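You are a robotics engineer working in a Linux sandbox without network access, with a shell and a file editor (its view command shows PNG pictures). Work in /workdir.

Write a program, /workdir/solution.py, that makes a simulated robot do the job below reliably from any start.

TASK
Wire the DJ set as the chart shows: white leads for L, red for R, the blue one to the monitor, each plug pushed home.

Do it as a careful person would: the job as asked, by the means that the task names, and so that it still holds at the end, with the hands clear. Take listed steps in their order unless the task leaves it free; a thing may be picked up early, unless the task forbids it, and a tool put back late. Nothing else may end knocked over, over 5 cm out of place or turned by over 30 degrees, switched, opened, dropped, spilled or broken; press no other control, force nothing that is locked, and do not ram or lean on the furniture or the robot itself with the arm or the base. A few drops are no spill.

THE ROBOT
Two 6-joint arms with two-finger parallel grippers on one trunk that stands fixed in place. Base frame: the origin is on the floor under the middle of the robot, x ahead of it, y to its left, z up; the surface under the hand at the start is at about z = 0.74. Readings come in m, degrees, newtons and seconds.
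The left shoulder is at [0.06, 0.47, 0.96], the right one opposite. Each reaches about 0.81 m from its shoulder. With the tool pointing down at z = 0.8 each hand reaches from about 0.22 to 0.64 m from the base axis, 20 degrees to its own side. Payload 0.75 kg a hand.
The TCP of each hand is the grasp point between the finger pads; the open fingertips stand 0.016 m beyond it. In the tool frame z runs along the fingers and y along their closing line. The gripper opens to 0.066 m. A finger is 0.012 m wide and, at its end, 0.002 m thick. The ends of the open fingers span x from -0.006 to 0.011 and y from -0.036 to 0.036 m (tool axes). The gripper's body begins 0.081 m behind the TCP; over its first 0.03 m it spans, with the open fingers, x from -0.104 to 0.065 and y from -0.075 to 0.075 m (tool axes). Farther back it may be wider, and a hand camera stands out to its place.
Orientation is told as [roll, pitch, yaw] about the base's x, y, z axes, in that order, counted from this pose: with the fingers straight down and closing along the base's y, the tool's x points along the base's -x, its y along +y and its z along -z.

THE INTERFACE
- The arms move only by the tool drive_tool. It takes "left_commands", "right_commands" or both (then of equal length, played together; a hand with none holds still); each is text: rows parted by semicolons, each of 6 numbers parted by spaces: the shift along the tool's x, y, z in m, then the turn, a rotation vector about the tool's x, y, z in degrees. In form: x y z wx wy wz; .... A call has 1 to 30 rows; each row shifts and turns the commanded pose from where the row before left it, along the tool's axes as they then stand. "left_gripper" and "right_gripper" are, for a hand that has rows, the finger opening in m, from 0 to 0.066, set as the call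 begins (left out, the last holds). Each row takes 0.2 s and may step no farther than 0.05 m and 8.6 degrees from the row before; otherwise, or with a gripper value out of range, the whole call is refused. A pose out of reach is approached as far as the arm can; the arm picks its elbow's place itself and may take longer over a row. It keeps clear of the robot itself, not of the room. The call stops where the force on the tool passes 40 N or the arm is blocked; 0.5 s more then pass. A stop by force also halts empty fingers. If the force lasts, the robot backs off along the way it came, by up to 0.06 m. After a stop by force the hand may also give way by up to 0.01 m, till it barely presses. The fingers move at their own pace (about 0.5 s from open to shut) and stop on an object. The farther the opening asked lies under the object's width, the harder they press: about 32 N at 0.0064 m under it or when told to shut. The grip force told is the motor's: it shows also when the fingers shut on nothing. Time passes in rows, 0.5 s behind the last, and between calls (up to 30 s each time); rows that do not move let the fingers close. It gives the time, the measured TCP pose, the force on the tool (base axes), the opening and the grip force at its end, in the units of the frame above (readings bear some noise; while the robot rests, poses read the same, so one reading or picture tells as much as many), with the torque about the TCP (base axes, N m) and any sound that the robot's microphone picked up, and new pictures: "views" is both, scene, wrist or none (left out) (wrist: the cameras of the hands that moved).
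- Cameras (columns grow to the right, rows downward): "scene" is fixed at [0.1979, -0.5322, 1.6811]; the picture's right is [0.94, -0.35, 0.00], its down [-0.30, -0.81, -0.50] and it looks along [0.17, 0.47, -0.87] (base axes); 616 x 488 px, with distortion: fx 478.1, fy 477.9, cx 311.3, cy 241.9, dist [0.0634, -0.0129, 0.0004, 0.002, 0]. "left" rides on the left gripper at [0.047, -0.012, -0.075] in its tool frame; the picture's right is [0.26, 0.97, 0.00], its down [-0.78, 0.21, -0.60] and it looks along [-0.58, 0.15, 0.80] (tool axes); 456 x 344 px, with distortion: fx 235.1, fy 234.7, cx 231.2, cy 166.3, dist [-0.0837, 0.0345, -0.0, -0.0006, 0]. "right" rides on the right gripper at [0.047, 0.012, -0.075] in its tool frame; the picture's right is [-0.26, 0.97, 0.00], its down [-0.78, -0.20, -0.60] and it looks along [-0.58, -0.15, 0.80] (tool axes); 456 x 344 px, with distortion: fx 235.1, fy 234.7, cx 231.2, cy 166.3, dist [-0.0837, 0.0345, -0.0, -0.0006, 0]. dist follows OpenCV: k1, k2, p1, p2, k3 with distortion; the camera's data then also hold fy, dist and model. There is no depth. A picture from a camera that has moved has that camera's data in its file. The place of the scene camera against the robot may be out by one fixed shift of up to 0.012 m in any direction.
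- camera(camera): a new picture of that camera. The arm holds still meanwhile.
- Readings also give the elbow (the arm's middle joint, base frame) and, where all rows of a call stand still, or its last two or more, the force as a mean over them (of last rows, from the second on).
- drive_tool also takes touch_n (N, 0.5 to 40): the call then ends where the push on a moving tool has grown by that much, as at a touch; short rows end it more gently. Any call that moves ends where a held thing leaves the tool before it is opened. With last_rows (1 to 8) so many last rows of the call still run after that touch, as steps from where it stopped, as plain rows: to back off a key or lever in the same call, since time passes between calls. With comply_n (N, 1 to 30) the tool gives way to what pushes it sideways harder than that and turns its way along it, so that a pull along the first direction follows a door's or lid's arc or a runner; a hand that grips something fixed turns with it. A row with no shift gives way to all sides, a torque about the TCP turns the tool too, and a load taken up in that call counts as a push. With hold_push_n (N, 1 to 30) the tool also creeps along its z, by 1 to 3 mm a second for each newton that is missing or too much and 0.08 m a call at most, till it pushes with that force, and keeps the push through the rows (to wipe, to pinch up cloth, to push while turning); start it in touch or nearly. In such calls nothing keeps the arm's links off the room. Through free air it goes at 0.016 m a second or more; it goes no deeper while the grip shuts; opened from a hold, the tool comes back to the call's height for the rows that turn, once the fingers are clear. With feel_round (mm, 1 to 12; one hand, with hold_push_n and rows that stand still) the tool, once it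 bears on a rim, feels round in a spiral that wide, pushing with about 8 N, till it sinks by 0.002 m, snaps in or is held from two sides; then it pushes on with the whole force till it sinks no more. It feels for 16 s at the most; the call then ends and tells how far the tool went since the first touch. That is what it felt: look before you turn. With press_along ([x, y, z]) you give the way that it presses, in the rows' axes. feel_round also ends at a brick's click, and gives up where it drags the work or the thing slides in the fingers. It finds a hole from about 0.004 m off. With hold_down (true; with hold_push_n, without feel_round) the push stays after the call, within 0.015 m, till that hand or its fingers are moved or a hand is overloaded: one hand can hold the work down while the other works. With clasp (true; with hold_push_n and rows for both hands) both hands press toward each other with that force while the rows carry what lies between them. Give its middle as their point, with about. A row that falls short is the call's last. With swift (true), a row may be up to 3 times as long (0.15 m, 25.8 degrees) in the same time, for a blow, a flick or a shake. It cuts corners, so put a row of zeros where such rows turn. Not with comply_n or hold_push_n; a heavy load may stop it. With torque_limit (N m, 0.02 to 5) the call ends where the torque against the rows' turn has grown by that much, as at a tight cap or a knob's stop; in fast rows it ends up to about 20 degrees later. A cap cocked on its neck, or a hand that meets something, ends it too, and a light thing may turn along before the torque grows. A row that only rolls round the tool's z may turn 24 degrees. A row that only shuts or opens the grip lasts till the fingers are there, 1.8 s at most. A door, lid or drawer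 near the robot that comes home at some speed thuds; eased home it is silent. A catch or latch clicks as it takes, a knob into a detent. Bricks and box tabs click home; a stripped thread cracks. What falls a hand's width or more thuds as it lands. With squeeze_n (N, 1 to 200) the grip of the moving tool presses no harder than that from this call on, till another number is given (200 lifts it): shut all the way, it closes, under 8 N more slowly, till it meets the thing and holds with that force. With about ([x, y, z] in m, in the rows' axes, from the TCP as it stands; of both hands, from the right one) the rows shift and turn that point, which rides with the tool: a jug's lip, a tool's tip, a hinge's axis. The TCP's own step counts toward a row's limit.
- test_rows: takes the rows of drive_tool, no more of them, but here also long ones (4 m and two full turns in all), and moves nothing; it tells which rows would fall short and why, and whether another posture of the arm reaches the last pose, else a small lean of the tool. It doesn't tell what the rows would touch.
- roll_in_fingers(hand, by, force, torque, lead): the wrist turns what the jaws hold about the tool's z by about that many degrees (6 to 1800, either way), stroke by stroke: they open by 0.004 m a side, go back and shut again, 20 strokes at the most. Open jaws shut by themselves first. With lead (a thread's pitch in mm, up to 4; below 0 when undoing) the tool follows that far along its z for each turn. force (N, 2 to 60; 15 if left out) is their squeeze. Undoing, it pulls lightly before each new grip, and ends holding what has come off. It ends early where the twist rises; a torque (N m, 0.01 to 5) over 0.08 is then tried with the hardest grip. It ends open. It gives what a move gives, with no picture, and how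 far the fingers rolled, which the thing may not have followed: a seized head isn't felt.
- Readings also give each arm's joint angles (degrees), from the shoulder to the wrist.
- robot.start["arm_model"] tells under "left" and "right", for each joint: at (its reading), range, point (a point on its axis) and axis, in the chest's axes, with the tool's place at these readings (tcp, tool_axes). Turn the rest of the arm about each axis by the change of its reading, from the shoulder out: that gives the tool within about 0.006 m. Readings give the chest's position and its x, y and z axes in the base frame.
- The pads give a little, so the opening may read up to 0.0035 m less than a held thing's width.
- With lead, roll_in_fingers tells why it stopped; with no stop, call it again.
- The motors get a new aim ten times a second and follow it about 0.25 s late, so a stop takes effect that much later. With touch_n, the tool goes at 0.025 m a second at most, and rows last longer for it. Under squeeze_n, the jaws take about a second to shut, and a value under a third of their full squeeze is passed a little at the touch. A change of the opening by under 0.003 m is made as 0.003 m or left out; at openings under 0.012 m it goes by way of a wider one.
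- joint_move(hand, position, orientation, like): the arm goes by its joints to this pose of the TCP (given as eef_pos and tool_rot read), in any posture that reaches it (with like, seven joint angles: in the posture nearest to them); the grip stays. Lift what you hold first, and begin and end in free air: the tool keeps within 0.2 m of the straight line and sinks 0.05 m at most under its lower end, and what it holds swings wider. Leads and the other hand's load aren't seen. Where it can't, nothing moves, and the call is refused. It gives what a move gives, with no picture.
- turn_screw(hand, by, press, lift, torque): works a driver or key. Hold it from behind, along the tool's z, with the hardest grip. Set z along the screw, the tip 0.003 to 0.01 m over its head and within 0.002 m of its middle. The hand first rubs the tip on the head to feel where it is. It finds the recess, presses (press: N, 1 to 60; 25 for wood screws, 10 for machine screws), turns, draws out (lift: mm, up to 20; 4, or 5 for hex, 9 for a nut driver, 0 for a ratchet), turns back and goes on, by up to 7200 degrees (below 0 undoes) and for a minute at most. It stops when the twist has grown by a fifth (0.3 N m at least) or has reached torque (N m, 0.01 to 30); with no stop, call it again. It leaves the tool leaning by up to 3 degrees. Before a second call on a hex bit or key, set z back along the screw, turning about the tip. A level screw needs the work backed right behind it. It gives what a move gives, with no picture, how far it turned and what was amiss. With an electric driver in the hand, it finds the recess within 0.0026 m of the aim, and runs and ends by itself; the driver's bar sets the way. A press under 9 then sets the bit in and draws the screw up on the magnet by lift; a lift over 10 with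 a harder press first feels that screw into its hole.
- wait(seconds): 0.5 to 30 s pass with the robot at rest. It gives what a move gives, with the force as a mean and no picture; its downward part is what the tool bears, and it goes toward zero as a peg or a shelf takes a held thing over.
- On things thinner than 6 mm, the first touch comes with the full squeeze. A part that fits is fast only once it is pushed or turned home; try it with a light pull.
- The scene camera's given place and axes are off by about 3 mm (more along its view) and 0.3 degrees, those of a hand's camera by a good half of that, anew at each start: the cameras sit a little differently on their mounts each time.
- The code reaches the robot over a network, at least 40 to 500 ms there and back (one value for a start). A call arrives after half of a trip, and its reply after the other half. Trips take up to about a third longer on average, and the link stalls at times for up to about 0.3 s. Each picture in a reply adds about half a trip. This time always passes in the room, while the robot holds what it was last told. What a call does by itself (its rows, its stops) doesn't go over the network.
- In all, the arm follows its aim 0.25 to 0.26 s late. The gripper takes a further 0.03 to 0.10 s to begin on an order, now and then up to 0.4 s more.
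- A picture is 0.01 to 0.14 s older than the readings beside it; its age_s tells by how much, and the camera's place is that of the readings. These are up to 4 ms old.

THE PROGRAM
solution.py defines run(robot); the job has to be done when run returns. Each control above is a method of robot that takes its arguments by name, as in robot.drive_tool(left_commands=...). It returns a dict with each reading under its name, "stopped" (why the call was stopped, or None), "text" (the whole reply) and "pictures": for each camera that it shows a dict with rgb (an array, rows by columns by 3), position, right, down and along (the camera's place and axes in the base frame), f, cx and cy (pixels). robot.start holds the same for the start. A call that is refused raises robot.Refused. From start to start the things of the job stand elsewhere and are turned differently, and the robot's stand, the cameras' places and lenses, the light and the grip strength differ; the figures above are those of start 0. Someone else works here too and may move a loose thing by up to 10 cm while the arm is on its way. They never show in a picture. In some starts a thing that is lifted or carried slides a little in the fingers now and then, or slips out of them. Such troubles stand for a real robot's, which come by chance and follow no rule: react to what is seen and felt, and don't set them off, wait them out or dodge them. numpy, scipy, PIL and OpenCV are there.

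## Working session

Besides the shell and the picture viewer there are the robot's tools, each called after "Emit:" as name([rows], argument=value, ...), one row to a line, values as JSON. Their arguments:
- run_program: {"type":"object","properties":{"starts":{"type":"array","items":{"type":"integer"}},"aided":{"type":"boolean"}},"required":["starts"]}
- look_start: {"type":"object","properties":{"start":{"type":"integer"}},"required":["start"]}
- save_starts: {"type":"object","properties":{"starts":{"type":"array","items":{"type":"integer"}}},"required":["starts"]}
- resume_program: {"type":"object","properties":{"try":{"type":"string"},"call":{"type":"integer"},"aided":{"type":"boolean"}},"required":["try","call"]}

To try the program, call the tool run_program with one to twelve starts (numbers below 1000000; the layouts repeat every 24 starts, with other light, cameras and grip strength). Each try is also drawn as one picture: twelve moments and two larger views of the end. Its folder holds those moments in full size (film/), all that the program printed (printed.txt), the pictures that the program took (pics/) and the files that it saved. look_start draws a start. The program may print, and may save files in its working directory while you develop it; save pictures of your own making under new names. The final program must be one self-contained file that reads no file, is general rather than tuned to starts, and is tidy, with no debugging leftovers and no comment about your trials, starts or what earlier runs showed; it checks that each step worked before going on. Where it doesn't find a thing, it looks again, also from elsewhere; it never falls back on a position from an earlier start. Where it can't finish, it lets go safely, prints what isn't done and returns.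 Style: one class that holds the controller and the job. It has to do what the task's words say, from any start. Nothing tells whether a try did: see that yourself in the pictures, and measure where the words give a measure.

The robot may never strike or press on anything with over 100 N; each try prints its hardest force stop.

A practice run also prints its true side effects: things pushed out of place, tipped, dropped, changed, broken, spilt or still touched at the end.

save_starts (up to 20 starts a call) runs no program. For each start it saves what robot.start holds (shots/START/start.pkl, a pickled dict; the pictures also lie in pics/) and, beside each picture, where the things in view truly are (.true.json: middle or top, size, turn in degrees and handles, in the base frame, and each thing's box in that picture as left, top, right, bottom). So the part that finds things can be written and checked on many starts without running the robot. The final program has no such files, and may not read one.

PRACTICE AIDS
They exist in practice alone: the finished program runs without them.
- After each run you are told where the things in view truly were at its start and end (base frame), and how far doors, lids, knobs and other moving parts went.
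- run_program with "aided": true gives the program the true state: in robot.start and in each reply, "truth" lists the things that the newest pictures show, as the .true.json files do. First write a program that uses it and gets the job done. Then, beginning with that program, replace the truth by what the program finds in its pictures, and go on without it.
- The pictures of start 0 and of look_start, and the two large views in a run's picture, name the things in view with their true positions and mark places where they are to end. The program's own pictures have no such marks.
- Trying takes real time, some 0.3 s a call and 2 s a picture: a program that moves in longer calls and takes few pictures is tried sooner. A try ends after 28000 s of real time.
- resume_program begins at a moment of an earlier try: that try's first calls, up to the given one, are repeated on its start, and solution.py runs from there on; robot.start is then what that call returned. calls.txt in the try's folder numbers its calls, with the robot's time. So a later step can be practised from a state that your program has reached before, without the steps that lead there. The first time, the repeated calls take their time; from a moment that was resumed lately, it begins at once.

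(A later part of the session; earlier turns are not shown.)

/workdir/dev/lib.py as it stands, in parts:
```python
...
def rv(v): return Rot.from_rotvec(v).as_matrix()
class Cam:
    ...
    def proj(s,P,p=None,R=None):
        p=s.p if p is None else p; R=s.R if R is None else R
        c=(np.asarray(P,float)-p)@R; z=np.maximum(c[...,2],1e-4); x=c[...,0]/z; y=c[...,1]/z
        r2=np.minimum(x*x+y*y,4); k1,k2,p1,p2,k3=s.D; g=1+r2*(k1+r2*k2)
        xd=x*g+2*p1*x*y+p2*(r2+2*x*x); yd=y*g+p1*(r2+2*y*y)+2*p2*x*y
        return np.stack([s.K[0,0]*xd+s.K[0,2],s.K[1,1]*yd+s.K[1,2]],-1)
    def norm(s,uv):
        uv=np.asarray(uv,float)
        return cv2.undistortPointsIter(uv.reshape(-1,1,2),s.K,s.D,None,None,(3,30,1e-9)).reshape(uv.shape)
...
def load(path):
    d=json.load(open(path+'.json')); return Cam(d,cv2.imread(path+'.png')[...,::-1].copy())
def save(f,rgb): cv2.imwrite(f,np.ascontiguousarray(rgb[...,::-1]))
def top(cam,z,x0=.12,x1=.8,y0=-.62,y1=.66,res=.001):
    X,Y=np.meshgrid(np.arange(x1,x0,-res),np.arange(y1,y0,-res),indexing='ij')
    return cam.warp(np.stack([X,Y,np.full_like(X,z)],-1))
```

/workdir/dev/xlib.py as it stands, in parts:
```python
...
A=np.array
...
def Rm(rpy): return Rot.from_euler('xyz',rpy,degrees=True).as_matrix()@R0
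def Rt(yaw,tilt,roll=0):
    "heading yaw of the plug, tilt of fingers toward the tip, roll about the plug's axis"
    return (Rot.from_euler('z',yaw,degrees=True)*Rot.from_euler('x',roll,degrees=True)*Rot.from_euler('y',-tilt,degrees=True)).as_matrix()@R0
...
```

Emit:
run_program(starts=[0,1,12,18], aided=true)

```text
start 0: the program ran to its end; ended at 52 s after 21 calls; force stops 0; side effects: none; picture: runs/005_start0/film.png
truly, at the start (base frame, m): white lead middle [0.482, -0.047, 0.743]; white plug middle [0.465, 0.237, 0.747], turned 8.0 degrees; white plug middle [0.499, -0.33, 0.747], turned 8.0 degrees; red lead middle [0.387, 0.043, 0.743]; red plug middle [0.376, 0.326, 0.747], turned 33.0 degrees; red plug middle [0.389, -0.238, 0.747], turned 7.0 degrees; white lead middle [0.395, -0.094, 0.744]; white plug middle [0.355, 0.187, 0.747], turned 12.0 degrees; white plug middle [0.421, -0.378, 0.747], turned -176.0 degrees; red lead middle [0.335, 0.096, 0.743]; red plug middle [0.328, 0.38, 0.747], turned 176.0 degrees; red plug middle [0.342, -0.188, 0.747], turned 177.0 degrees; blue lead middle [0.307, -0.113, 0.743]; blue plug middle [0.311, 0.172, 0.747], turned 0.0 degrees; blue plug middle [0.31, -0.396, 0.747], turned 178.0 degrees; white lead middle [0.282, 0.008, 0.743]
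truly, at the end (base frame, m): white lead middle [0.482, -0.047, 0.743]; white plug middle [0.465, 0.237, 0.747], turned 8.0 degrees; white plug middle [0.499, -0.33, 0.747], turned 8.0 degrees; red lead middle [0.387, 0.043, 0.743]; red plug middle [0.376, 0.326, 0.747], turned 33.0 degrees; red plug middle [0.389, -0.238, 0.747], turned 7.0 degrees; white lead middle [0.395, -0.094, 0.744]; white plug middle [0.355, 0.187, 0.747], turned 12.0 degrees; white plug middle [0.421, -0.378, 0.747], turned -176.0 degrees; red lead middle [0.335, 0.096, 0.743]; red plug middle [0.328, 0.38, 0.747], turned 176.0 degrees; red plug middle [0.342, -0.188, 0.747], turned 177.0 degrees; blue lead middle [0.307, -0.113, 0.743]; blue plug middle [0.311, 0.172, 0.747], turned 0.0 degrees; blue plug middle [0.31, -0.396, 0.747], turned 178.0 degrees; white lead middle [0.282, 0.008, 0.743]
[3.4 0.7 0.4] [-0.7, 0.9, -3.2] 0.0659 None clock 27.7 real 2.8 6
12 right goal [ 0.36 -0.2   0.84] err mm [-1.3 -3.8 -6.7] deg [-0.8  0.2 -0.2] [-0.7, -2.0, -2.2] 0.0659 None clock 27.7 real 2.8 6
13 left goal [0.36 0.25 0.88] err mm [-3.9 -2.7 -7.2] deg [ 3.5  1.5 -0.2] [0.3, -1.0, -2.5] 0.0659 None clock 30.3 real 3.2 6
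13 right goal [ 0.36 -0.2   0.88] err mm [ 0.4 -0.2 -7.1] deg [-1.   0.5  0.2] [3.5, 4.9, -0.5] 0.0659 None clock 30.3 real 3.2 6
14 left goal [0.36 0.25 0.88] err mm [-3.8 -3.8 -3.2] deg [ 3.3  1.  -0.6] [-1.0, -0.2, -1.6] 0.0659 None clock 33.0 real 2.8 7
14 right goal [ 0.36 -0.2   0.88] err mm [-1.4 -0.4 -6. ] deg [-0.9  0.8  0.7] [1.8, 3.0, -0.6] 0.0659 None clock 33.0 real 2.8 7
15 left goal [0.36 0.3  0.85] err mm [-0.7 -4.1  6.4] deg [ 1.9 -0.1  0.3] [-4.7, 4.3, 0.7] 0.0659 None clock 35.2 real 2.8 4
15 right goal [ 0.36 -0.25  0.85] err mm [ 0.3 -0.4  3.7] deg [ 0.6 -0.2 -0.2] [-3.8, -4.6, 0.6] 0.0659 None clock 35.2 real 2.8 4
16 left goal [0.3  0.25 0.85] err mm [ 2.7 -6.7  5.4] deg [ 1.6 -0.8 -0.2] [0.0, -0.4, 1.0] 0.0659 None clock 37.0 real 1.9 2
16 right goal [ 0.3  -0.2   0.85] err mm [ 1.4 -2.1  3.1] deg [ 0.3 -0.4  0.1] [-2.1, -5.2, 0.5] 0.0659 None clock 37.0 real 1.9 2
17 left goal [0.33 0.35 0.95] err mm [-3.4 -8.1 -0.7] deg [ 2.7  1.3 -0.1] [-0.2, -0.5, -3.8] 0.0659 None clock 40.7 real 3.2 12
17 right goal [ 0.33 -0.3   0.95] err mm [-1.7 -0.2 -6.4] deg [-0.4  0.7  0. ] [0.5, 0.5, -4.1] 0.0659 None clock 40.7 real 3.2 12
18 left goal [0.33 0.35 0.92] err mm [ 0.4 -9.9 11.7] deg [ 1.6 -0.7  0.1] [0.6, -0.8, 2.5] 0.0659 None clock 43.2 real 2.7 6
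18 right goal [ 0.33 -0.3   0.92] err mm [2.  1.4 6.7] deg [ 0.5 -0.6 -0. ] [1.1, 1.0, 2.9] 0.0659 None clock 43.2 real 2.7 6
19 left goal [0.36 0.45 0.9 ] err mm [-0.3 -9.1 14.5] deg [ 1.7 -0.2  0.4] [-1.1, 0.1, 1.5] 0.0659 None clock 45.8 real 2.3 6
19 right goal [ 0.36 -0.4   0.9 ] err mm [3.1 2.4 5.8] deg [ 0.7 -0.8 -0.2] [0.2, 1.3, 2.6] 0.0659 None clock 45.8 real 2.3 6
20 left goal [0.36 0.45 0.85] err mm [ 3.5 -6.1 14.7] deg [ 2.1 -0.8 -0.1] [1.4, 0.4, 2.4] 0.0659 None clock 47.9 real 2.3 4
20 right goal [ 0.36 -0.4   0.85] err mm [4.4 2.5 5.4] deg [ 0.2 -1.2  0.2] [1.9, 0.7, 1.5] 0.0659 None clock 47.9 real 2.3 4
21 left goal [0.33 0.35 0.95] err mm [-2.5 -7.6  7. ] deg [1.9 0.  0.2] [-4.9, 3.0, -2.5] 0.0659 None clock 51.7 real 3.0 12
21 right goal [ 0.33 -0.3   0.95] err mm [-1.3 -0.6  2.3] deg [ 0.2 -0.5 -0.1] [-4.2, -2.3, -2.1] 0.0659 None clock 51.7 real 3.0 12

start 1: the program ran to its end; ended at 44 s after 21 calls; force stops 0; side effects: none; picture: runs/005_start1/film.png
truly, at the start (base frame, m): white lead middle [0.545, 0.084, 0.743]; white plug middle [0.545, 0.368, 0.747], turned 4.0 degrees; white plug middle [0.545, -0.2, 0.747], turned 5.0 degrees; red lead middle [0.495, 0.135, 0.743]; red plug middle [0.511, 0.419, 0.747], turned 169.0 degrees; red plug middle [0.48, -0.148, 0.747], turned 0.0 degrees; white lead middle [0.417, 0.005, 0.744]; white plug middle [0.416, 0.288, 0.747], turned 178.0 degrees; white plug middle [0.404, -0.278, 0.747], turned -5.0 degrees; red lead middle [0.419, 0.139, 0.745]; red plug middle [0.442, 0.417, 0.747], turned -174.0 degrees; red plug middle [0.323, -0.125, 0.747], turned -28.0 degrees; blue lead middle [0.402, -0.027, 0.743]; blue plug middle [0.368, 0.255, 0.747], turned 1.0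 degrees; blue plug middle [0.442, -0.306, 0.747], turned 180.0 degrees; white lead middle [0.288, 0.221, 0.745]
truly, at the end (base frame, m): white lead middle [0.545, 0.084, 0.743]; white plug middle [0.545, 0.368, 0.747], turned 4.0 degrees; white plug middle [0.545, -0.2, 0.747], turned 5.0 degrees; red lead middle [0.495, 0.135, 0.743]; red plug middle [0.511, 0.419, 0.747], turned 169.0 degrees; red plug middle [0.48, -0.148, 0.747], turned 0.0 degrees; white lead middle [0.417, 0.005, 0.744]; white plug middle [0.416, 0.288, 0.747], turned 178.0 degrees; white plug middle [0.404, -0.278, 0.747], turned -5.0 degrees; red lead middle [0.419, 0.139, 0.745]; red plug middle [0.442, 0.417, 0.747], turned -174.0 degrees; red plug middle [0.323, -0.125, 0.747], turned -28.0 degrees; blue lead middle [0.402, -0.027, 0.743]; blue plug middle [0.368, 0.255, 0.747], turned 1.0 degrees; blue plug middle [0.442, -0.306, 0.747], turned 180.0 degrees; white lead middle [0.288, 0.221, 0.745]
-0.9  3.2 -6.9] deg [3.8 0.9 0.2] [-1.5, 1.4, -3.6] 0.066 None clock 23.8 real 2.6 6
12 right goal [ 0.36 -0.2   0.84] err mm [-3.4 -3.4 -5.3] deg [-0.5  0.6 -0.4] [-1.4, -1.8, -2.6] 0.066 None clock 23.8 real 2.6 6
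13 left goal [0.36 0.25 0.88] err mm [-2.7 -0.9 -9.4] deg [4.  1.5 0.1] [1.0, -0.4, -2.9] 0.066 None clock 26.0 real 2.5 6
13 right goal [ 0.36 -0.2   0.88] err mm [-3.7 -0.8 -8.6] deg [-1.   1.2  0.4] [0.1, 0.4, -2.8] 0.066 None clock 26.0 real 2.5 6
14 left goal [0.36 0.25 0.88] err mm [-2.4 -1.6 -6.2] deg [3.5 1.1 0. ] [-1.2, 1.9, -2.7] 0.066 None clock 28.3 real 3.2 7
14 right goal [ 0.36 -0.2   0.88] err mm [-2.4  1.1 -5.1] deg [-0.1  0.9  0.6] [1.7, 1.9, -0.9] 0.066 None clock 28.3 real 3.2 7
15 left goal [0.36 0.3  0.85] err mm [ 0.7 -1.8  5.9] deg [ 2.1 -0.2  0.2] [-4.3, 4.6, 1.4] 0.066 None clock 30.1 real 2.3 4
15 right goal [ 0.36 -0.25  0.85] err mm [-0.7  1.   4.5] deg [ 1.  -0.3 -0.1] [-3.9, -4.4, 1.1] 0.066 None clock 30.1 real 2.3 4
16 left goal [0.3  0.25 0.85] err mm [ 4.8 -3.8  4.5] deg [ 2.1 -0.7 -0.1] [1.0, -1.0, 0.9] 0.066 None clock 31.4 real 1.8 2
16 right goal [ 0.3  -0.2   0.85] err mm [ 1.9 -0.5  3.8] deg [ 0.8 -0.5 -0. ] [-2.7, -4.7, 0.9] 0.066 None clock 31.4 real 1.8 2
17 left goal [0.33 0.35 0.95] err mm [-3.2 -7.2 -3.3] deg [3.3 1.2 0.3] [-0.1, 0.0, -3.5] 0.066 None clock 34.8 real 3.6 12
17 right goal [ 0.33 -0.3   0.95] err mm [-4.  -0.1 -6.9] deg [ 0.1  1.  -0. ] [-0.3, 0.3, -4.1] 0.066 None clock 34.8 real 3.6 12
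18 left goal [0.33 0.35 0.92] err mm [ 2.4 -7.3 10.7] deg [ 2.2 -0.5  0.4] [1.1, 0.4, 3.1] 0.066 None clock 36.9 real 2.2 6
18 right goal [ 0.33 -0.3   0.92] err mm [-0.5  2.6  6.7] deg [ 1.2 -0.6  0. ] [-0.1, 0.2, 3.0] 0.066 None clock 36.9 real 2.2 6
19 left goal [0.36 0.45 0.9 ] err mm [-2.6 -7.3 12.5] deg [ 2.3 -0.1  0.4] [-3.1, 0.1, 1.7] 0.066 None clock 39.0 real 2.4 6
19 right goal [ 0.36 -0.4   0.9 ] err mm [-1.1  2.8  5.9] deg [ 1.2 -0.9 -0.1] [0.0, 0.7, 1.8] 0.066 None clock 39.0 real 2.4 6
20 left goal [0.36 0.45 0.85] err mm [ 3.9 -3.9 14.3] deg [ 2.5 -1.  -0.1] [1.1, -0.8, 2.1] 0.066 None clock 40.8 real 2.0 4
20 right goal [ 0.36 -0.4   0.85] err mm [2.4 3.8 5.5] deg [ 1.  -1.   0.3] [0.2, 0.7, 2.7] 0.066 None clock 40.8 real 2.0 4
21 left goal [0.33 0.35 0.95] err mm [-2.  -6.2  5.7] deg [ 2.4 -0.1 -0.1] [-4.3, 3.1, -2.1] 0.066 None clock 44.1 real 2.9 12
21 right goal [ 0.33 -0.3   0.95] err mm [-3.  -1.3  2.9] deg [ 1.1 -0.3  0. ] [-3.7, -3.6, -1.7] 0.066 None clock 44.1 real 2.9 12

start 12: the program ran to its end; ended at 53 s after 21 calls; force stops 0; side effects: none; picture: runs/005_start12/film.png
truly, at the start (base frame, m): white lead middle [0.413, -0.022, 0.743]; white plug middle [0.407, 0.262, 0.747], turned 7.0 degrees; white plug middle [0.419, -0.306, 0.747], turned 6.0 degrees; red lead middle [0.382, 0.067, 0.745]; red plug middle [0.363, 0.347, 0.747], turned 1.0 degrees; red plug middle [0.371, -0.212, 0.747], turned 169.0 degrees; white lead middle [0.398, -0.127, 0.744]; white plug middle [0.399, 0.155, 0.748], turned -41.0 degrees; white plug middle [0.418, -0.411, 0.747], turned -177.0 degrees; red lead middle [0.303, 0.072, 0.743]; red plug middle [0.308, 0.356, 0.747], turned 174.0 degrees; red plug middle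 [0.299, -0.212, 0.747], turned 175.0 degrees; blue lead middle [0.232, -0.058, 0.743]; blue plug middle [0.243, 0.225, 0.747], turned 3.0 degrees; blue plug middle [0.213, -0.34, 0.747], turned 176.0 degrees; white lead middle [0.209, 0.079, 0.746]
truly, at the end (base frame, m): white lead middle [0.413, -0.022, 0.743]; white plug middle [0.407, 0.262, 0.747], turned 7.0 degrees; white plug middle [0.419, -0.306, 0.747], turned 6.0 degrees; red lead middle [0.382, 0.067, 0.745]; red plug middle [0.363, 0.347, 0.747], turned 1.0 degrees; red plug middle [0.371, -0.212, 0.747], turned 169.0 degrees; white lead middle [0.398, -0.127, 0.744]; white plug middle [0.399, 0.155, 0.748], turned -41.0 degrees; white plug middle [0.418, -0.411, 0.747], turned -177.0 degrees; red lead middle [0.303, 0.072, 0.743]; red plug middle [0.308, 0.356, 0.747], turned 174.0 degrees; red plug middle [0.299, -0.212, 0.747], turned 175.0 degrees; blue lead middle [0.232, -0.058, 0.743]; blue plug middle [0.243, 0.225, 0.747], turned 3.0 degrees; white lead middle [0.209, 0.079, 0.746]; red lead middle [0.218, -0.051, 0.747]
r mm [-2.7  0.5 -6.7] deg [3.7 1.  0.1] [-0.6, 0.8, -3.1] 0.066 None clock 28.2 real 2.9 6
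12 right goal [ 0.36 -0.2   0.84] err mm [-1.3 -4.  -6.9] deg [-0.5  0.7 -0.1] [-1.0, -2.3, -2.6] 0.066 None clock 28.2 real 2.9 6
13 left goal [0.36 0.25 0.88] err mm [ -5.1  -3.3 -10. ] deg [ 4.   1.8 -0.1] [0.4, 0.2, -3.5] 0.066 None clock 30.8 real 3.5 6
13 right goal [ 0.36 -0.2   0.88] err mm [-1.6  0.  -7.4] deg [-0.8  0.8  0.4] [1.9, 2.9, -1.5] 0.066 None clock 30.8 real 3.5 6
14 left goal [0.36 0.25 0.88] err mm [-3.7 -3.8 -5.8] deg [ 3.3  1.5 -0.5] [-0.8, 0.2, -2.3] 0.066 None clock 33.5 real 2.9 7
14 right goal [ 0.36 -0.2   0.88] err mm [-0.4  1.3 -5.7] deg [-0.5  0.6  0.6] [3.7, 2.9, -1.5] 0.066 None clock 33.5 real 2.9 7
15 left goal [0.36 0.3  0.85] err mm [-1.4 -3.9  6.4] deg [1.8 0.1 0.3] [-4.1, 4.2, 0.7] 0.066 None clock 35.7 real 3.0 4
15 right goal [ 0.36 -0.25  0.85] err mm [0.2 1.  3.6] deg [ 0.7 -0.2 -0.1] [-4.0, -3.8, 0.5] 0.066 None clock 35.7 real 3.0 4
16 left goal [0.3  0.25 0.85] err mm [ 3.7 -5.9  5.6] deg [ 1.5 -0.5  0.1] [0.8, 0.6, 1.4] 0.066 None clock 37.5 real 1.9 2
16 right goal [ 0.3  -0.2   0.85] err mm [ 1.2 -0.7  3.1] deg [ 0.4 -0.5 -0. ] [-3.3, -5.9, 0.2] 0.066 None clock 37.5 real 1.9 2
17 left goal [0.33 0.35 0.95] err mm [-2.8 -9.  -2. ] deg [2.7 1.5 0.2] [1.2, -1.0, -3.9] 0.066 None clock 41.3 real 3.2 12
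17 right goal [ 0.33 -0.3   0.95] err mm [-2.1  0.  -6.1] deg [-0.3  0.8 -0.1] [0.3, 0.6, -3.0] 0.066 None clock 41.3 real 3.2 12
18 left goal [0.33 0.35 0.92] err mm [ 0.9 -8.7 10.3] deg [ 1.8 -0.2  0.4] [-0.3, -0.2, 2.5] 0.066 None clock 43.9 real 2.6 6
18 right goal [ 0.33 -0.3   0.92] err mm [-0.3  0.9  5.4] deg [ 1.  -0.6 -0.3] [-0.5, -0.6, 1.8] 0.066 None clock 43.9 real 2.6 6
19 left goal [0.36 0.45 0.9 ] err mm [-0.8 -7.4 13.2] deg [1.8 0.  0.2] [-1.0, -0.3, 1.3] 0.066 None clock 46.5 real 2.3 6
19 right goal [ 0.36 -0.4   0.9 ] err mm [1.  2.9 5.6] deg [ 0.9 -0.6  0.1] [1.9, 0.0, 1.5] 0.066 None clock 46.5 real 2.3 6
20 left goal [0.36 0.45 0.85] err mm [ 1.1 -6.1 13.5] deg [ 2.1 -0.5 -0.2] [0.4, 0.0, 1.7] 0.066 None clock 48.6 real 2.5 4
20 right goal [ 0.36 -0.4   0.85] err mm [3.6 2.4 4.3] deg [ 0.5 -0.9  0.3] [0.8, 1.3, 1.7] 0.066 None clock 48.6 real 2.5 4
21 left goal [0.33 0.35 0.95] err mm [-1.6 -7.   6.3] deg [1.8 0.2 0.2] [-4.7, 1.7, -1.2] 0.066 None clock 52.4 real 3.1 12
21 right goal [ 0.33 -0.3   0.95] err mm [-2.7 -1.1  3. ] deg [ 0.6 -0.2  0. ] [-3.3, -2.8, -1.6] 0.066 None clock 52.4 real 3.1 12

start 18: the program ran to its end; ended at 52 s after 21 calls; force stops 0; side effects: none; picture: runs/005_start18/film.png
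truly, at the start (base frame, m): white lead middle [0.533, 0.137, 0.743]; white plug middle [0.524, 0.421, 0.747], turned 7.0 degrees; white plug middle [0.542, -0.146, 0.747], turned 4.0 degrees; red lead middle [0.475, 0.134, 0.743]; red plug middle [0.484, 0.418, 0.747], turned 170.0 degrees; red plug middle [0.467, -0.149, 0.747], turned 3.0 degrees; white lead middle [0.493, 0.056, 0.745]; white plug middle [0.372, 0.304, 0.747], turned -149.0 degrees; white plug middle [0.517, -0.216, 0.747], turned -11.0 degrees; red lead middle [0.429, 0.191, 0.743]; red plug middle [0.444, 0.473, 0.747], turned 173.0 degrees; red plug middle [0.45, -0.09, 0.747], turned -172.0 degrees; blue lead middle [0.385, 0.006, 0.743]; blue plug middle [0.356, 0.289, 0.747], turned 11.0 degrees; blue plug middle [0.407, -0.276, 0.747], turned -177.0 degrees; white lead middle [0.324, 0.098, 0.743]
truly, at the end (base frame, m): white lead middle [0.533, 0.137, 0.743]; white plug middle [0.524, 0.421, 0.747], turned 7.0 degrees; white plug middle [0.542, -0.146, 0.747], turned 4.0 degrees; red lead middle [0.475, 0.134, 0.743]; red plug middle [0.484, 0.418, 0.747], turned 170.0 degrees; red plug middle [0.467, -0.149, 0.747], turned 3.0 degrees; white lead middle [0.493, 0.056, 0.745]; white plug middle [0.372, 0.304, 0.747], turned -149.0 degrees; white plug middle [0.517, -0.216, 0.747], turned -11.0 degrees; red lead middle [0.429, 0.191, 0.743]; red plug middle [0.444, 0.473, 0.747], turned 173.0 degrees; red plug middle [0.45, -0.09, 0.747], turned -172.0 degrees; blue lead middle [0.385, 0.006, 0.743]; blue plug middle [0.356, 0.289, 0.747], turned 11.0 degrees; blue plug middle [0.407, -0.276, 0.747], turned -177.0 degrees; white lead middle [0.324, 0.098, 0.743]
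.8  1.9 -6.5] deg [3.5 1.  0.2] [0.7, 1.9, -3.3] 0.066 None clock 27.8 real 2.8 6
12 right goal [ 0.36 -0.2   0.84] err mm [-1.  -6.1 -3.7] deg [-0.7  0.6 -0.1] [-1.2, -2.1, -3.0] 0.066 None clock 27.8 real 2.8 6
13 left goal [0.36 0.25 0.88] err mm [-3.3 -1.  -7.9] deg [ 4.   1.3 -0.4] [1.1, -0.9, -3.0] 0.066 None clock 30.2 real 2.9 6
13 right goal [ 0.36 -0.2   0.88] err mm [-1.9 -0.4 -6.9] deg [-1.   0.8  0.3] [1.1, 1.0, -0.5] 0.066 None clock 30.2 real 2.9 6
14 left goal [0.36 0.25 0.88] err mm [-1.4 -4.5 -2.9] deg [ 2.9  0.9 -0.7] [1.3, -2.4, -0.9] 0.066 None clock 33.0 real 2.9 7
14 right goal [ 0.36 -0.2   0.88] err mm [-2.1  0.5 -5.1] deg [-0.6  0.7  0.4] [2.5, 3.5, -1.0] 0.066 None clock 33.0 real 2.9 7
15 left goal [0.36 0.3  0.85] err mm [ 0.4 -3.4  4.2] deg [ 2.1 -0.1  0. ] [-3.8, 4.3, 0.9] 0.066 None clock 35.2 real 2.3 4
15 right goal [ 0.36 -0.25  0.85] err mm [-0.4 -0.6  3.7] deg [ 0.7 -0.2 -0. ] [-4.0, -4.3, 0.4] 0.066 None clock 35.2 real 2.3 4
16 left goal [0.3  0.25 0.85] err mm [ 1.6 -4.   2.2] deg [ 2.1 -0.5 -0. ] [1.0, -0.6, 0.1] 0.066 None clock 37.0 real 1.8 2
16 right goal [ 0.3  -0.2   0.85] err mm [-3.9 -2.6  4.7] deg [ 0.2 -0.3  0.2] [-1.1, -3.4, 0.3] 0.066 None clock 37.0 real 1.8 2
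17 left goal [0.33 0.35 0.95] err mm [-2.1 -8.7  0. ] deg [2.8 1.2 0.3] [0.7, -1.1, -3.6] 0.066 None clock 40.7 real 3.5 12
17 right goal [ 0.33 -0.3   0.95] err mm [-2.2  0.2 -5.6] deg [-0.2  0.6  0. ] [0.1, 0.4, -3.0] 0.066 None clock 40.7 real 3.5 12
18 left goal [0.33 0.35 0.92] err mm [ 0.7 -8.9 11.9] deg [ 1.9 -0.5  0.3] [-0.3, -0.4, 3.2] 0.066 None clock 43.2 real 2.4 6
18 right goal [ 0.33 -0.3   0.92] err mm [1.  2.  6.6] deg [ 1.1 -0.6  0. ] [1.0, 0.9, 3.1] 0.066 None clock 43.2 real 2.4 6
19 left goal [0.36 0.45 0.9 ] err mm [-0.2 -8.2 14.3] deg [ 2.1 -0.4  0.4] [0.6, -0.3, 2.5] 0.066 None clock 45.7 real 2.6 6
19 right goal [ 0.36 -0.4   0.9 ] err mm [-1.1  1.9  3.9] deg [ 0.9 -0.1 -0. ] [1.4, 0.8, 0.5] 0.066 None clock 45.7 real 2.6 6
20 left goal [0.36 0.45 0.85] err mm [ 1.5 -5.4 12.4] deg [ 2.2 -1.  -0.1] [0.5, -0.8, 1.9] 0.066 None clock 47.8 real 2.0 4
20 right goal [ 0.36 -0.4   0.85] err mm [2.3 2.2 5.6] deg [ 0.7 -0.6  0.2] [0.5, 0.4, 2.1] 0.066 None clock 47.8 real 2.0 4
21 left goal [0.33 0.35 0.95] err mm [-0.8 -7.5  6. ] deg [ 2.1 -0.1  0. ] [-4.0, 2.7, -1.2] 0.066 None clock 51.5 real 3.0 12
21 right goal [ 0.33 -0.3   0.95] err mm [-2.3 -1.2  3.4] deg [ 1.  -0.4  0. ] [-4.1, -3.6, -1.1] 0.066 None clock 51.5 real 3.0 12
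```

```bash
cd /workdir; ls runs; cat runs/*5_start0/printed.txt | cut -c1-170 | head -50
```

```text
003_start12
004_start0
005_start0
005_start1
005_start12
005_start18
1 left goal [0.25 0.6  1.  ] err mm [-3.5 -3.4 -4.5] deg [-1.1  0.  -0.1] [-3.9, -3.2, -1.2] 0.0659 None clock 3.5 real 3.7 13
1 right goal [ 0.25 -0.55  1.  ] err mm [ 0.4  1.2 -1.2] deg [ 1.   0.1 -0.2] [4.2, -1.2, 2.1] 0.0659 None clock 3.5 real 3.7 13
2 left goal [0.33 0.35 0.95] err mm [-4.   0.7 -0.1] deg [-0.7  0.2 -0.2] [-4.4, 2.4, -1.8] 0.0659 None clock 6.4 real 2.8 7
2 right goal [ 0.33 -0.3   0.95] err mm [-3.2 -1.1  1.3] deg [ 0.2 -0.  -0.3] [-3.8, -2.8, -1.3] 0.0659 None clock 6.4 real 2.8 7
3 left goal [0.3  0.2  0.95] err mm [-2.   1.   1.8] deg [-0.6 -0.2 -0.2] [-3.9, 4.1, -1.9] 0.0659 None clock 8.6 real 2.0 4
3 right goal [ 0.3  -0.15  0.95] err mm [-0.4 -2.1  1.8] deg [ 0.1 -0.5 -0.3] [-3.6, -5.0, -1.6] 0.0659 None clock 8.6 real 2.0 4
4 left goal [0.3  0.2  0.95] err mm [-2.  -0.2  2.8] deg [-0.5 -0.3 -0.1] [-4.2, 3.6, -1.3] 0.0659 None clock 10.7 real 2.7 4
4 right goal [ 0.3  -0.15  0.95] err mm [-0.3 -1.4  2.1] deg [ 0.1 -0.7 -0.2] [-4.9, -4.2, -1.6] 0.0659 None clock 10.7 real 2.7 4
5 left goal [0.33 0.35 0.95] err mm [ 2.2 -2.6 -3.6] deg [-0.6  0.7 -0. ] [5.8, -2.7, -1.2] 0.0659 None clock 12.8 real 2.3 4
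5 right goal [ 0.33 -0.3   0.95] err mm [ 1.5  3.3 -4.3] deg [ 0.1  0.7 -0.2] [5.1, 3.7, -0.8] 0.0659 None clock 12.8 real 2.3 4
6 left goal [0.33 0.35 0.88] err mm [-0.1 -1.7 -1.4] deg [-0.4  0.7 -0.2] [5.1, -1.6, -1.4] 0.0659 None clock 15.0 real 2.4 4
6 right goal [ 0.33 -0.3   0.88] err mm [ 0.8  0.6 -2.7] deg [-0.1  1.  -0.3] [4.9, 2.3, -0.9] 0.0659 None clock 15.0 real 2.4 4
7 left goal [0.36 0.25 0.84] err mm [-2.2  1.8  3.3] deg [-0.1  0.2  0.2] [-3.0, 3.6, 2.2] 0.0659 None clock 16.9 real 2.4 3
7 right goal [ 0.36 -0.2   0.84] err mm [-0.3 -2.5  2.1] deg [-0.1 -0.2 -0.3] [-2.3, -3.9, 1.4] 0.0659 None clock 16.9 real 2.4 3
8 left goal [0.4  0.35 0.8 ] err mm [ 3.6 -6.1  6.9] deg [-1.1 -1.2  0.1] [0.2, -0.3, 0.6] 0.0659 None clock 19.0 real 2.0 3
8 right goal [ 0.4 -0.3  0.8] err mm [4.8 4.5 7.3] deg [ 0.3 -0.9  0. ] [0.5, 1.0, 1.6] 0.0659 None clock 19.0 real 2.0 3
9 left goal [0.4  0.25 0.8 ] err mm [-1.4 -0.9  3.8] deg [-0.8 -0.4  0.1] [-2.6, 3.8, 2.0] 0.0659 None clock 20.9 real 2.0 3
9 right goal [ 0.4 -0.2  0.8] err mm [ 0.3 -2.4  3.8] deg [ 0.3 -0.4 -0.1] [-3.3, -4.4, 1.4] 0.0659 None clock 20.9 real 2.0 3
10 left goal [0.4  0.25 0.8 ] err mm [-0.5 -3.4 -3.2] deg [2.8 0.8 0.2] [3.0, -2.9, -3.1] 0.0659 None clock 23.2 real 2.5 3
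10 right goal [ 0.4 -0.2  0.8] err mm [ 1.3  0.5 -5.6] deg [-0.7  0.3 -0. ] [3.0, 3.3, -4.1] 0.0659 None clock 23.2 real 2.5 3
11 left goal [0.4  0.17 0.8 ] err mm [-0.4 -0.8  1.6] deg [2.3 0.1 0.3] [-2.2, 4.4, 2.5] 0.0659 None clock 25.2 real 2.4 3
11 right goal [ 0.4  -0.12  0.8 ] err mm [ 0.7 -1.   4.4] deg [-0.  -0.3 -0. ] [-2.8, -4.3, 1.7] 0.0659 None clock 25.2 real 2.4 3
12 left goal [0.36 0.25 0.84] err mm [-3.4  0.1 -5.2] deg [3.4 0.7 0.4] [-0.7, 0.9, -3.2] 0.0659 None clock 27.7 real 2.8 6
12 right goal [ 0.36 -0.2   0.84] err mm [-1.3 -3.8 -6.7] deg [-0.8  0.2 -0.2] [-0.7, -2.0, -2.2] 0.0659 None clock 27.7 real 2.8 6
13 left goal [0.36 0.25 0.88] err mm [-3.9 -2.7 -7.2] deg [ 3.5  1.5 -0.2] [0.3, -1.0, -2.5] 0.0659 None clock 30.3 real 3.2 6
13 right goal [ 0.36 -0.2   0.88] err mm [ 0.4 -0.2 -7.1] deg [-1.   0.5  0.2] [3.5, 4.9, -0.5] 0.0659 None clock 30.3 real 3.2 6
14 left goal [0.36 0.25 0.88] err mm [-3.8 -3.8 -3.2] deg [ 3.3  1.  -0.6] [-1.0, -0.2, -1.6] 0.0659 None clock 33.0 real 2.8 7
14 right goal [ 0.36 -0.2   0.88] err mm [-1.4 -0.4 -6. ] deg [-0.9  0.8  0.7] [1.8, 3.0, -0.6] 0.0659 None clock 33.0 real 2.8 7
15 left goal [0.36 0.3  0.85] err mm [-0.7 -4.1  6.4] deg [ 1.9 -0.1  0.3] [-4.7, 4.3, 0.7] 0.0659 None clock 35.2 real 2.8 4
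15 right goal [ 0.36 -0.25  0.85] err mm [ 0.3 -0.4  3.7] deg [ 0.6 -0.2 -0.2] [-3.8, -4.6, 0.6] 0.0659 None clock 35.2 real 2.8 4
16 left goal [0.3  0.25 0.85] err mm [ 2.7 -6.7  5.4] deg [ 1.6 -0.8 -0.2] [0.0, -0.4, 1.0] 0.0659 None clock 37.0 real 1.9 2
16 right goal [ 0.3  -0.2   0.85] err mm [ 1.4 -2.1  3.1] deg [ 0.3 -0.4  0.1] [-2.1, -5.2, 0.5] 0.0659 None clock 37.0 real 1.9 2
17 left goal [0.33 0.35 0.95] err mm [-3.4 -8.1 -0.7] deg [ 2.7  1.3 -0.1] [-0.2, -0.5, -3.8] 0.0659 None clock 40.7 real 3.2 12
17 right goal [ 0.33 -0.3   0.95] err mm [-1.7 -0.2 -6.4] deg [-0.4  0.7  0. ] [0.5, 0.5, -4.1] 0.0659 None clock 40.7 real 3.2 12
18 left goal [0.33 0.35 0.92] err mm [ 0.4 -9.9 11.7] deg [ 1.6 -0.7  0.1] [0.6, -0.8, 2.5] 0.0659 None clock 43.2 real 2.7 6
18 right goal [ 0.33 -0.3   0.92] err mm [2.  1.4 6.7] deg [ 0.5 -0.6 -0. ] [1.1, 1.0, 2.9] 0.0659 None clock 43.2 real 2.7 6
19 left goal [0.36 0.45 0.9 ] err mm [-0.3 -9.1 14.5] deg [ 1.7 -0.2  0.4] [-1.1, 0.1, 1.5] 0.0659 None clock 45.8 real 2.3 6
19 right goal [ 0.36 -0.4   0.9 ] err mm [3.1 2.4 5.8] deg [ 0.7 -0.8 -0.2] [0.2, 1.3, 2.6] 0.0659 None clock 45.8 real 2.3 6
20 left goal [0.36 0.45 0.85] err mm [ 3.5 -6.1 14.7] deg [ 2.1 -0.8 -0.1] [1.4, 0.4, 2.4] 0.0659 None clock 47.9 real 2.3 4
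20 right goal [ 0.36 -0.4   0.85] err mm [4.4 2.5 5.4] deg [ 0.2 -1.2  0.2] [1.9, 0.7, 1.5] 0.0659 None clock 47.9 real 2.3 4
21 left goal [0.33 0.35 0.95] err mm [-2.5 -7.6  7. ] deg [1.9 0.  0.2] [-4.9, 3.0, -2.5] 0.0659 None clock 51.7 real 3.0 12
21 right goal [ 0.33 -0.3   0.95] err mm [-1.3 -0.6  2.3] deg [ 0.2 -0.5 -0.1] [-4.2, -2.3, -2.1] 0.0659 None clock 51.7 real 3.0 12
```

```bash
cd /workdir; cat > dev/kin.py <<'EOF'
from lib import *
JI=[0,1,3,4,5,6]
class Kin:
    def __init__(s,start,h):
        m=start['arm_model'][h]; s.h=h
        s.at=np.radians(A(m['at'])[JI]); s.pt=A(m['point'])[JI]+A([0,0,.96]); ax=A(m['axis'])[JI]; s.ax=ax/np.linalg.norm(ax,axis=1,keepdims=True)
        s.tcp=A(m['tcp'])+A([0,0,.96]); R=A(m['tool_axes']).T; u,_,vt=np.linalg.svd(R); s.R=u@vt
    def fk(s,q,full=False):
        R=np.eye(3); t=np.zeros(3); P=[];W=[]
        for i in range(6):
            P.append(R@s.pt[i]+t); W.append(R@s.ax[i])
            Q=rv(s.ax[i]*(q[i]-s.at[i])); t=t+R@(s.pt[i]-Q@s.pt[i]); R=R@Q
        p=R@s.tcp+t
        if full:
            P=A(P);W=A(W); return p,R@s.R,np.vstack([np.cross(W,p-P).T,W.T]),P,W
        return p,R@s.R
    def ik(s,p,R,q):
        q=q.copy()
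        for i in range(30):
            p0,R1,J,_,_=s.fk(q,True)
            e=np.r_[p-p0,Rot.from_matrix(R@R1.T).as_rotvec()]
            if np.abs(e).max()<1e-7: break
            q+=np.linalg.solve(J.T@J+1e-6*np.eye(6),J.T@e)
        return q
    def q(s,r): return np.radians(A(r[s.h+'_joint angles'])[JI])
    def pose(s,r): return A(r[s.h+'_eef_pos']),Rm(r[s.h+'_tool_rot'])
EOF
cat > dev/t2.py <<'EOF'
from kin import *
from xlib import Rt
np.set_printoptions(suppress=True,linewidth=200,precision=2)
seq=[((.25,.55,1.0),0,0,0),((.33,.3,.95),0,0,0),((.30,.15,.95),0,0,0),((.30,.15,.95),0,-25,0),((.33,.3,.95),0,-25,0),((.33,.3,.88),0,0,0),((.36,.2,.84),0,20,0),((.40,.3,.80),0,30,0),((.40,.2,.80),0,30,0),((.40,.2,.80),0,30,-20),((.40,.12,.80),0,30,-20),((.36,.2,.84),0,20,20),((.36,.2,.88),40,10,0),((.36,.2,.88),90,0,0),((.36,.25,.85),90,30,0),((.30,.2,.85),90,30,0),((.33,.3,.95),0,0,0),((.33,.3,.92),-45,0,0),((.36,.4,.90),-90,0,0),((.36,.4,.85),-90,30,0),((.33,.3,.95),0,0,0)]
log=pickle.load(open('runs/005_start0/log.pkl','rb'))
for h in ['left','right']:
    k=Kin(log[0],h)
    for r,(p,yaw,t,ro) in zip(log[1:],seq):
        q=k.q(r); p0,Q,J,_,_=k.fk(q,True); pm,Rr=k.pose(r)
        g=(A([p[0],p[1]+.05,p[2]]),Rt(yaw,t,ro)) if h=='left' else (A([p[0],-p[1],p[2]]),Rt(-yaw,t,-ro))
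        qm=k.ik(pm,Rr,q); u=k.ik(*g,q)
        tau=J.T@np.r_[r[h+'_wrist_force'],r[h+'_moment']]
        print(h[0],'fkerr',(p0-pm)*1000,'q',np.degrees(q).round(),'u-y',np.degrees(u-qm),'tau',tau)
EOF
python3 dev/t2.py
```

```text
l fkerr [0.2  0.27 0.23] q [-35. -24. 126.   1.  78. -35.] u-y [ 0.59  0.34 -1.15 -0.92  0.18  0.88] tau [0.1  0.25 1.83 0.02 1.16 0.  ]
l fkerr [-0.13  0.34  0.22] q [ 24.  -9. 121.   1.  67.  23.] u-y [ 0.3   0.78 -0.85 -0.78  0.16  0.8 ] tau [-0.13  0.66  2.16 -0.06  1.08  0.02]
l fkerr [-0.31 -0.13  0.32] q [ 48.   3. 107.   0.  69.  48.] u-y [ 0.01  0.84 -0.71 -0.27  0.45  0.3 ] tau [ 0.09  0.63  2.16  0.06  1.03 -0.01]
l fkerr [0.01 0.35 0.06] q [40. 15. 94. 16. 90. 37.] u-y [-0.14  0.73 -0.43 -0.17  0.21  0.06] tau [ 0.25  0.34  1.68 -0.24  0.79  0.01]
l fkerr [-0.11 -0.12 -0.28] q [ 19.   9. 105.   8.  90.  17.] u-y [ 0.13 -1.1   0.54 -0.7   0.04  0.45] tau [-0.05  0.15 -1.8   0.27 -1.38  0.02]
l fkerr [ 0.36 -0.51 -0.04] q [ 24.   0. 127.   1.  53.  23.] u-y [ 0.13 -0.56  0.35 -0.81 -0.28  0.81] tau [-0.22  0.12 -1.55 -0.07 -0.93  0.03]
l fkerr [-0.09  0.19 -0.05] q [ 43.   9. 126. -26.  32.  64.] u-y [ 0.06  0.88 -0.37 -0.74 -0.5   0.62] tau [-0.45 -0.11  1.46  0.04  0.97 -0.01]
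l fkerr [0.14 0.14 0.25] q [ 27.  13. 138. -88.  13. 112.] u-y [-0.57  0.83  0.34  0.96  0.07 -1.85] tau [-0.   -0.24 -0.26  0.02  0.06  0.04]
l fkerr [0.07 0.35 0.35] q [ 43.  19. 127. -63.  22. 100.] u-y [-0.16  0.84 -0.58  0.7   0.32 -1.21] tau [-0.63 -0.19  1.31  0.12  0.55 -0.  ]
l fkerr [-0.15  0.2  -0.3 ] q [  36.   18.  133. -134.    6.  174.] u-y [ -1.73  -0.68   1.71 -33.18   1.58  32.63] tau [ 0.26  0.51 -1.06 -0.03  0.22  0.01]
l fkerr [ 0.26 -0.31  0.56] q [ 46.  23. 122. -79.  10. 126.] u-y [ -0.98   0.06   1.22 -17.49  -2.17  17.59] tau [-0.76 -0.46  1.15  0.07  0.43  0.  ]
l fkerr [ 0.14 -0.33  0.21] q [ 52.  21. 114. -36.  57.  71.] u-y [-1.12 -2.22  1.58  0.29 -3.24 -0.39] tau [-0.1   1.19  0.97  0.34 -0.07  0.03]
l fkerr [-0.23  0.   -0.25] q [ 43.  14. 111. -13.  59.  90.] u-y [-1.56 -2.56  1.9   1.45 -3.16 -1.61] tau [ 0.2   1.    0.43  0.14 -0.06 -0.  ]
l fkerr [0.06 0.4  0.07] q [ 38.  14. 109.  -2.  60. 129.] u-y [-1.9  -1.79  1.86  2.31 -2.89 -2.53] tau [ 0.29  0.78  0.76  0.13  0.25 -0.01]
l fkerr [0.06 0.19 0.21] q [ 43.  23. 105. -23.  76. 144.] u-y [-1.05 -0.58  1.75  0.51 -2.98 -0.94] tau [-0.46  0.35  2.07  0.3   1.12  0.01]
l fkerr [-0.19 -0.23  0.29] q [ 54.  23. 105. -19.  78. 152.] u-y [-0.95 -1.06  2.46  0.91 -2.63 -0.84] tau [ 0.19 -0.48 -0.39 -0.06 -0.11 -0.04]
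l fkerr [ 0.09 -0.23  0.16] q [ 27.  -6. 119.  -2.  70.  27.] u-y [-2.93 -1.63  1.56  1.94 -2.32 -3.52] tau [ 0.16  1.    0.88  0.14 -0.16  0.  ]
l fkerr [ 0.03 -0.12  0.02] q [ 27.  -5. 122.  -2.  64. -17.] u-y [-2.83  0.24  2.23  1.9  -2.56 -3.76] tau [ 0.13 -0.68 -0.87  0.05 -0.08  0.01]
l fkerr [-0.12 -0.13 -0.54] q [  7.  -4. 123.  -2.  60. -82.] u-y [-2.87  1.45  1.52  1.97 -3.   -4.24] tau [ 0.   -0.33  0.07  0.01  0.29 -0.  ]
l fkerr [0.46 0.12 0.27] q [ -13.    7.  128.   33.   56. -124.] u-y [-2.3   3.02  0.52  2.11 -0.24 -4.4 ] tau [-0.19 -0.9  -1.1   0.21 -0.24  0.  ]
l fkerr [-0.36 -0.16 -0.31] q [ 27.  -7. 119.  -2.  70.  28.] u-y [-2.68 -0.19  1.63  1.81 -2.3  -3.52] tau [-0.17  0.62  2.32 -0.03  1.   -0.01]
r fkerr [ 0.12  0.1  -0.02] q [-23. -28. 128.   1.  80. -23.] u-y [ 0.5  -0.37  0.02 -0.89 -0.14  0.46] tau [ 0.09 -0.09 -1.54  0.07 -0.69  0.01]
r fkerr [-0.03  0.42  0.13] q [ 32.  -4. 116.   0.  68.  32.] u-y [-0.03  0.75 -0.59 -0.18 -0.05 -0.27] tau [-0.09  0.61  1.99 -0.02  1.1  -0.01]
r fkerr [0.5  0.09 0.48] q [53. 10. 98. -0. 72. 54.] u-y [-0.04  0.68 -0.59  0.36  0.29 -0.45] tau [-0.03  0.52  2.09  0.01  1.06 -0.03]
r fkerr [0.44 0.07 0.57] q [45. 21. 85. 17. 92. 43.] u-y [-0.04  0.78 -0.6   0.32  0.49 -0.26] tau [ 0.51  0.51  1.91 -0.15  0.95  0.  ]
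r fkerr [ 0.1  -0.38  0.13] q [ 26.  12. 101.  11.  91.  24.] u-y [-0.11 -1.16  0.55 -0.49  0.05 -0.18] tau [ 0.04  0.2  -1.64  0.36 -1.18  0.06]
r fkerr [0.35 0.1  0.2 ] q [ 32.   4. 122.   1.  54.  32.] u-y [ 0.27 -0.99  0.67 -0.55 -0.58  0.29] tau [-0.21 -0.03 -1.69 -0.09 -0.95  0.  ]
r fkerr [-0.04  0.11 -0.31] q [ 49.  15. 118. -26.  37.  69.] u-y [ 0.07  0.53 -0.37  0.33 -0.24 -0.44] tau [-0.63  0.14  1.55  0.04  1.04  0.02]
r fkerr [-0.21 -0.44 -0.32] q [ 36.  16. 132. -71.  18. 102.] u-y [-0.31  0.64  0.87 -1.5  -0.53  1.43] tau [ 0.17 -0.75 -0.8  -0.04 -0.06  0.06]
r fkerr [-0.31  0.32 -0.23] q [ 48.  23. 119. -55.  27.  96.] u-y [ 0.24  0.84 -0.69  0.69  0.24 -0.6 ] tau [-0.51  0.19  1.81  0.22  0.68 -0.03]
r fkerr [ 0.32  0.02 -0.1 ] q [  41.   22.  127. -118.    7.  163.] u-y [-0.08 -1.13  0.69 -2.49 -0.19  2.6 ] tau [ 0.21  1.01 -0.81 -0.    0.07  0.04]
r fkerr [ 0.03  0.05 -0.01] q [ 50.  27. 114. -68.  12. 120.] u-y [ 0.07  0.68 -0.15 -1.23 -0.3   1.44] tau [-0.36 -0.12  1.43  0.05  0.35 -0.05]
r fkerr [0.25 0.13 0.4 ] q [ 55.  25. 106. -33.  59.  72.] u-y [ 0.05 -0.74 -0.52  0.41  0.24 -0.54] tau [-0.4   0.96  1.06  0.22  0.16  0.06]
r fkerr [ 0.11 -0.06  0.13] q [ 47.  18. 104. -12.  59.  93.] u-y [-0.12 -1.3   0.4   0.4  -0.19 -0.09] tau [ 0.52 -0.14 -1.81  0.   -1.02 -0.02]
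r fkerr [ 0.24 -0.42  0.11] q [ 42.  18. 103.  -0.  60. 132.] u-y [-0.16 -1.04  0.28  0.17 -0.44  0.45] tau [ 0.45  0.12 -0.87  0.14 -0.51 -0.04]
r fkerr [-0.21  0.43  0.26] q [ 47.  27.  98. -20.  78. 145.] u-y [ 0.21  0.75 -0.23 -0.26  0.09  0.15] tau [-0.57  0.26  1.8   0.19  1.    0.06]
r fkerr [0.21 0.27 0.03] q [ 57.  28.  97. -16.  81. 153.] u-y [ 0.2   0.79 -0.57  0.35  0.31  0.09] tau [-0.63  0.23  1.63 -0.11  0.85  0.01]
r fkerr [-0.29 -0.45 -0.47] q [ 32.  -3. 116.   0.  68.  32.] u-y [-0.11 -0.71 -0.51 -0.04  0.41 -0.09] tau [ 0.06  1.19  0.79 -0.   -0.25 -0.01]
r fkerr [ 0.02 -0.44 -0.06] q [ 32.  -2. 119.   0.  62. -13.] u-y [ 0.03  0.67  0.64 -0.09 -0.5   0.07] tau [ 0.1  -0.84 -1.13  0.   -0.16 -0.02]
r fkerr [ 0.04 -0.3   0.08] q [ 13.  -2. 123.   0.  58. -77.] u-y [ 0.02  0.57  0.61 -0.59 -0.24  0.12] tau [ 0.39 -0.67 -0.68  0.15  0.06 -0.01]
r fkerr [ 0.03 -0.04 -0.13] q [  -5.    8.  130.   40.   52. -123.] u-y [-0.37  0.66  0.43 -0.47 -0.01  0.2 ] tau [ 0.05 -0.62 -1.    0.32 -0.21  0.03]
r fkerr [-0.36 -0.23 -0.38] q [ 32.  -4. 116.  -0.  68.  32.] u-y [-0.1   0.75 -0.39  0.11  0.16 -0.23] tau [ 0.1   0.59  1.96  0.08  0.84 -0.01]
```

```bash
cd /workdir; cat > dev/t3.py <<'EOF'
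from lib import *
log=pickle.load(open('runs/005_start0/log.pkl','rb'))
ims=[]
for i,h in [(14,'right'),(15,'right'),(6,'right'),(2,'left'),(4,'right'),(4,'left'),(19,'right'),(20,'right')]:
    c=Cam(log[i]['pictures'][h]); im=cv2.resize(c.rgb,None,fx=1,fy=1).copy()
    for t in log[i]['truth']:
        if 'plug' in t['name']:
            u=c.proj(t['centre']); cv2.circle(im,(int(u[0]),int(u[1])),3,(0,255,0),-1)
    ims.append(im[::-1,::-1])
save('v/a.png',np.vstack([np.hstack(ims[:4]),np.hstack(ims[4:])]))
print([t['name'] for t in log[8]['truth']])
c=Cam(log[6]['pictures']['right'])
save('v/b.png',top(c,.747,.28,.55,-.5,-.15,.0003))
EOF
python3 dev/t3.py
```

```text
['white lead', 'white plug', 'white plug', 'red lead', 'red plug', 'red plug', 'white lead', 'white plug', 'white plug', 'red lead', 'red plug', 'red plug', 'blue lead', 'blue plug', 'blue plug', 'white lead']
```

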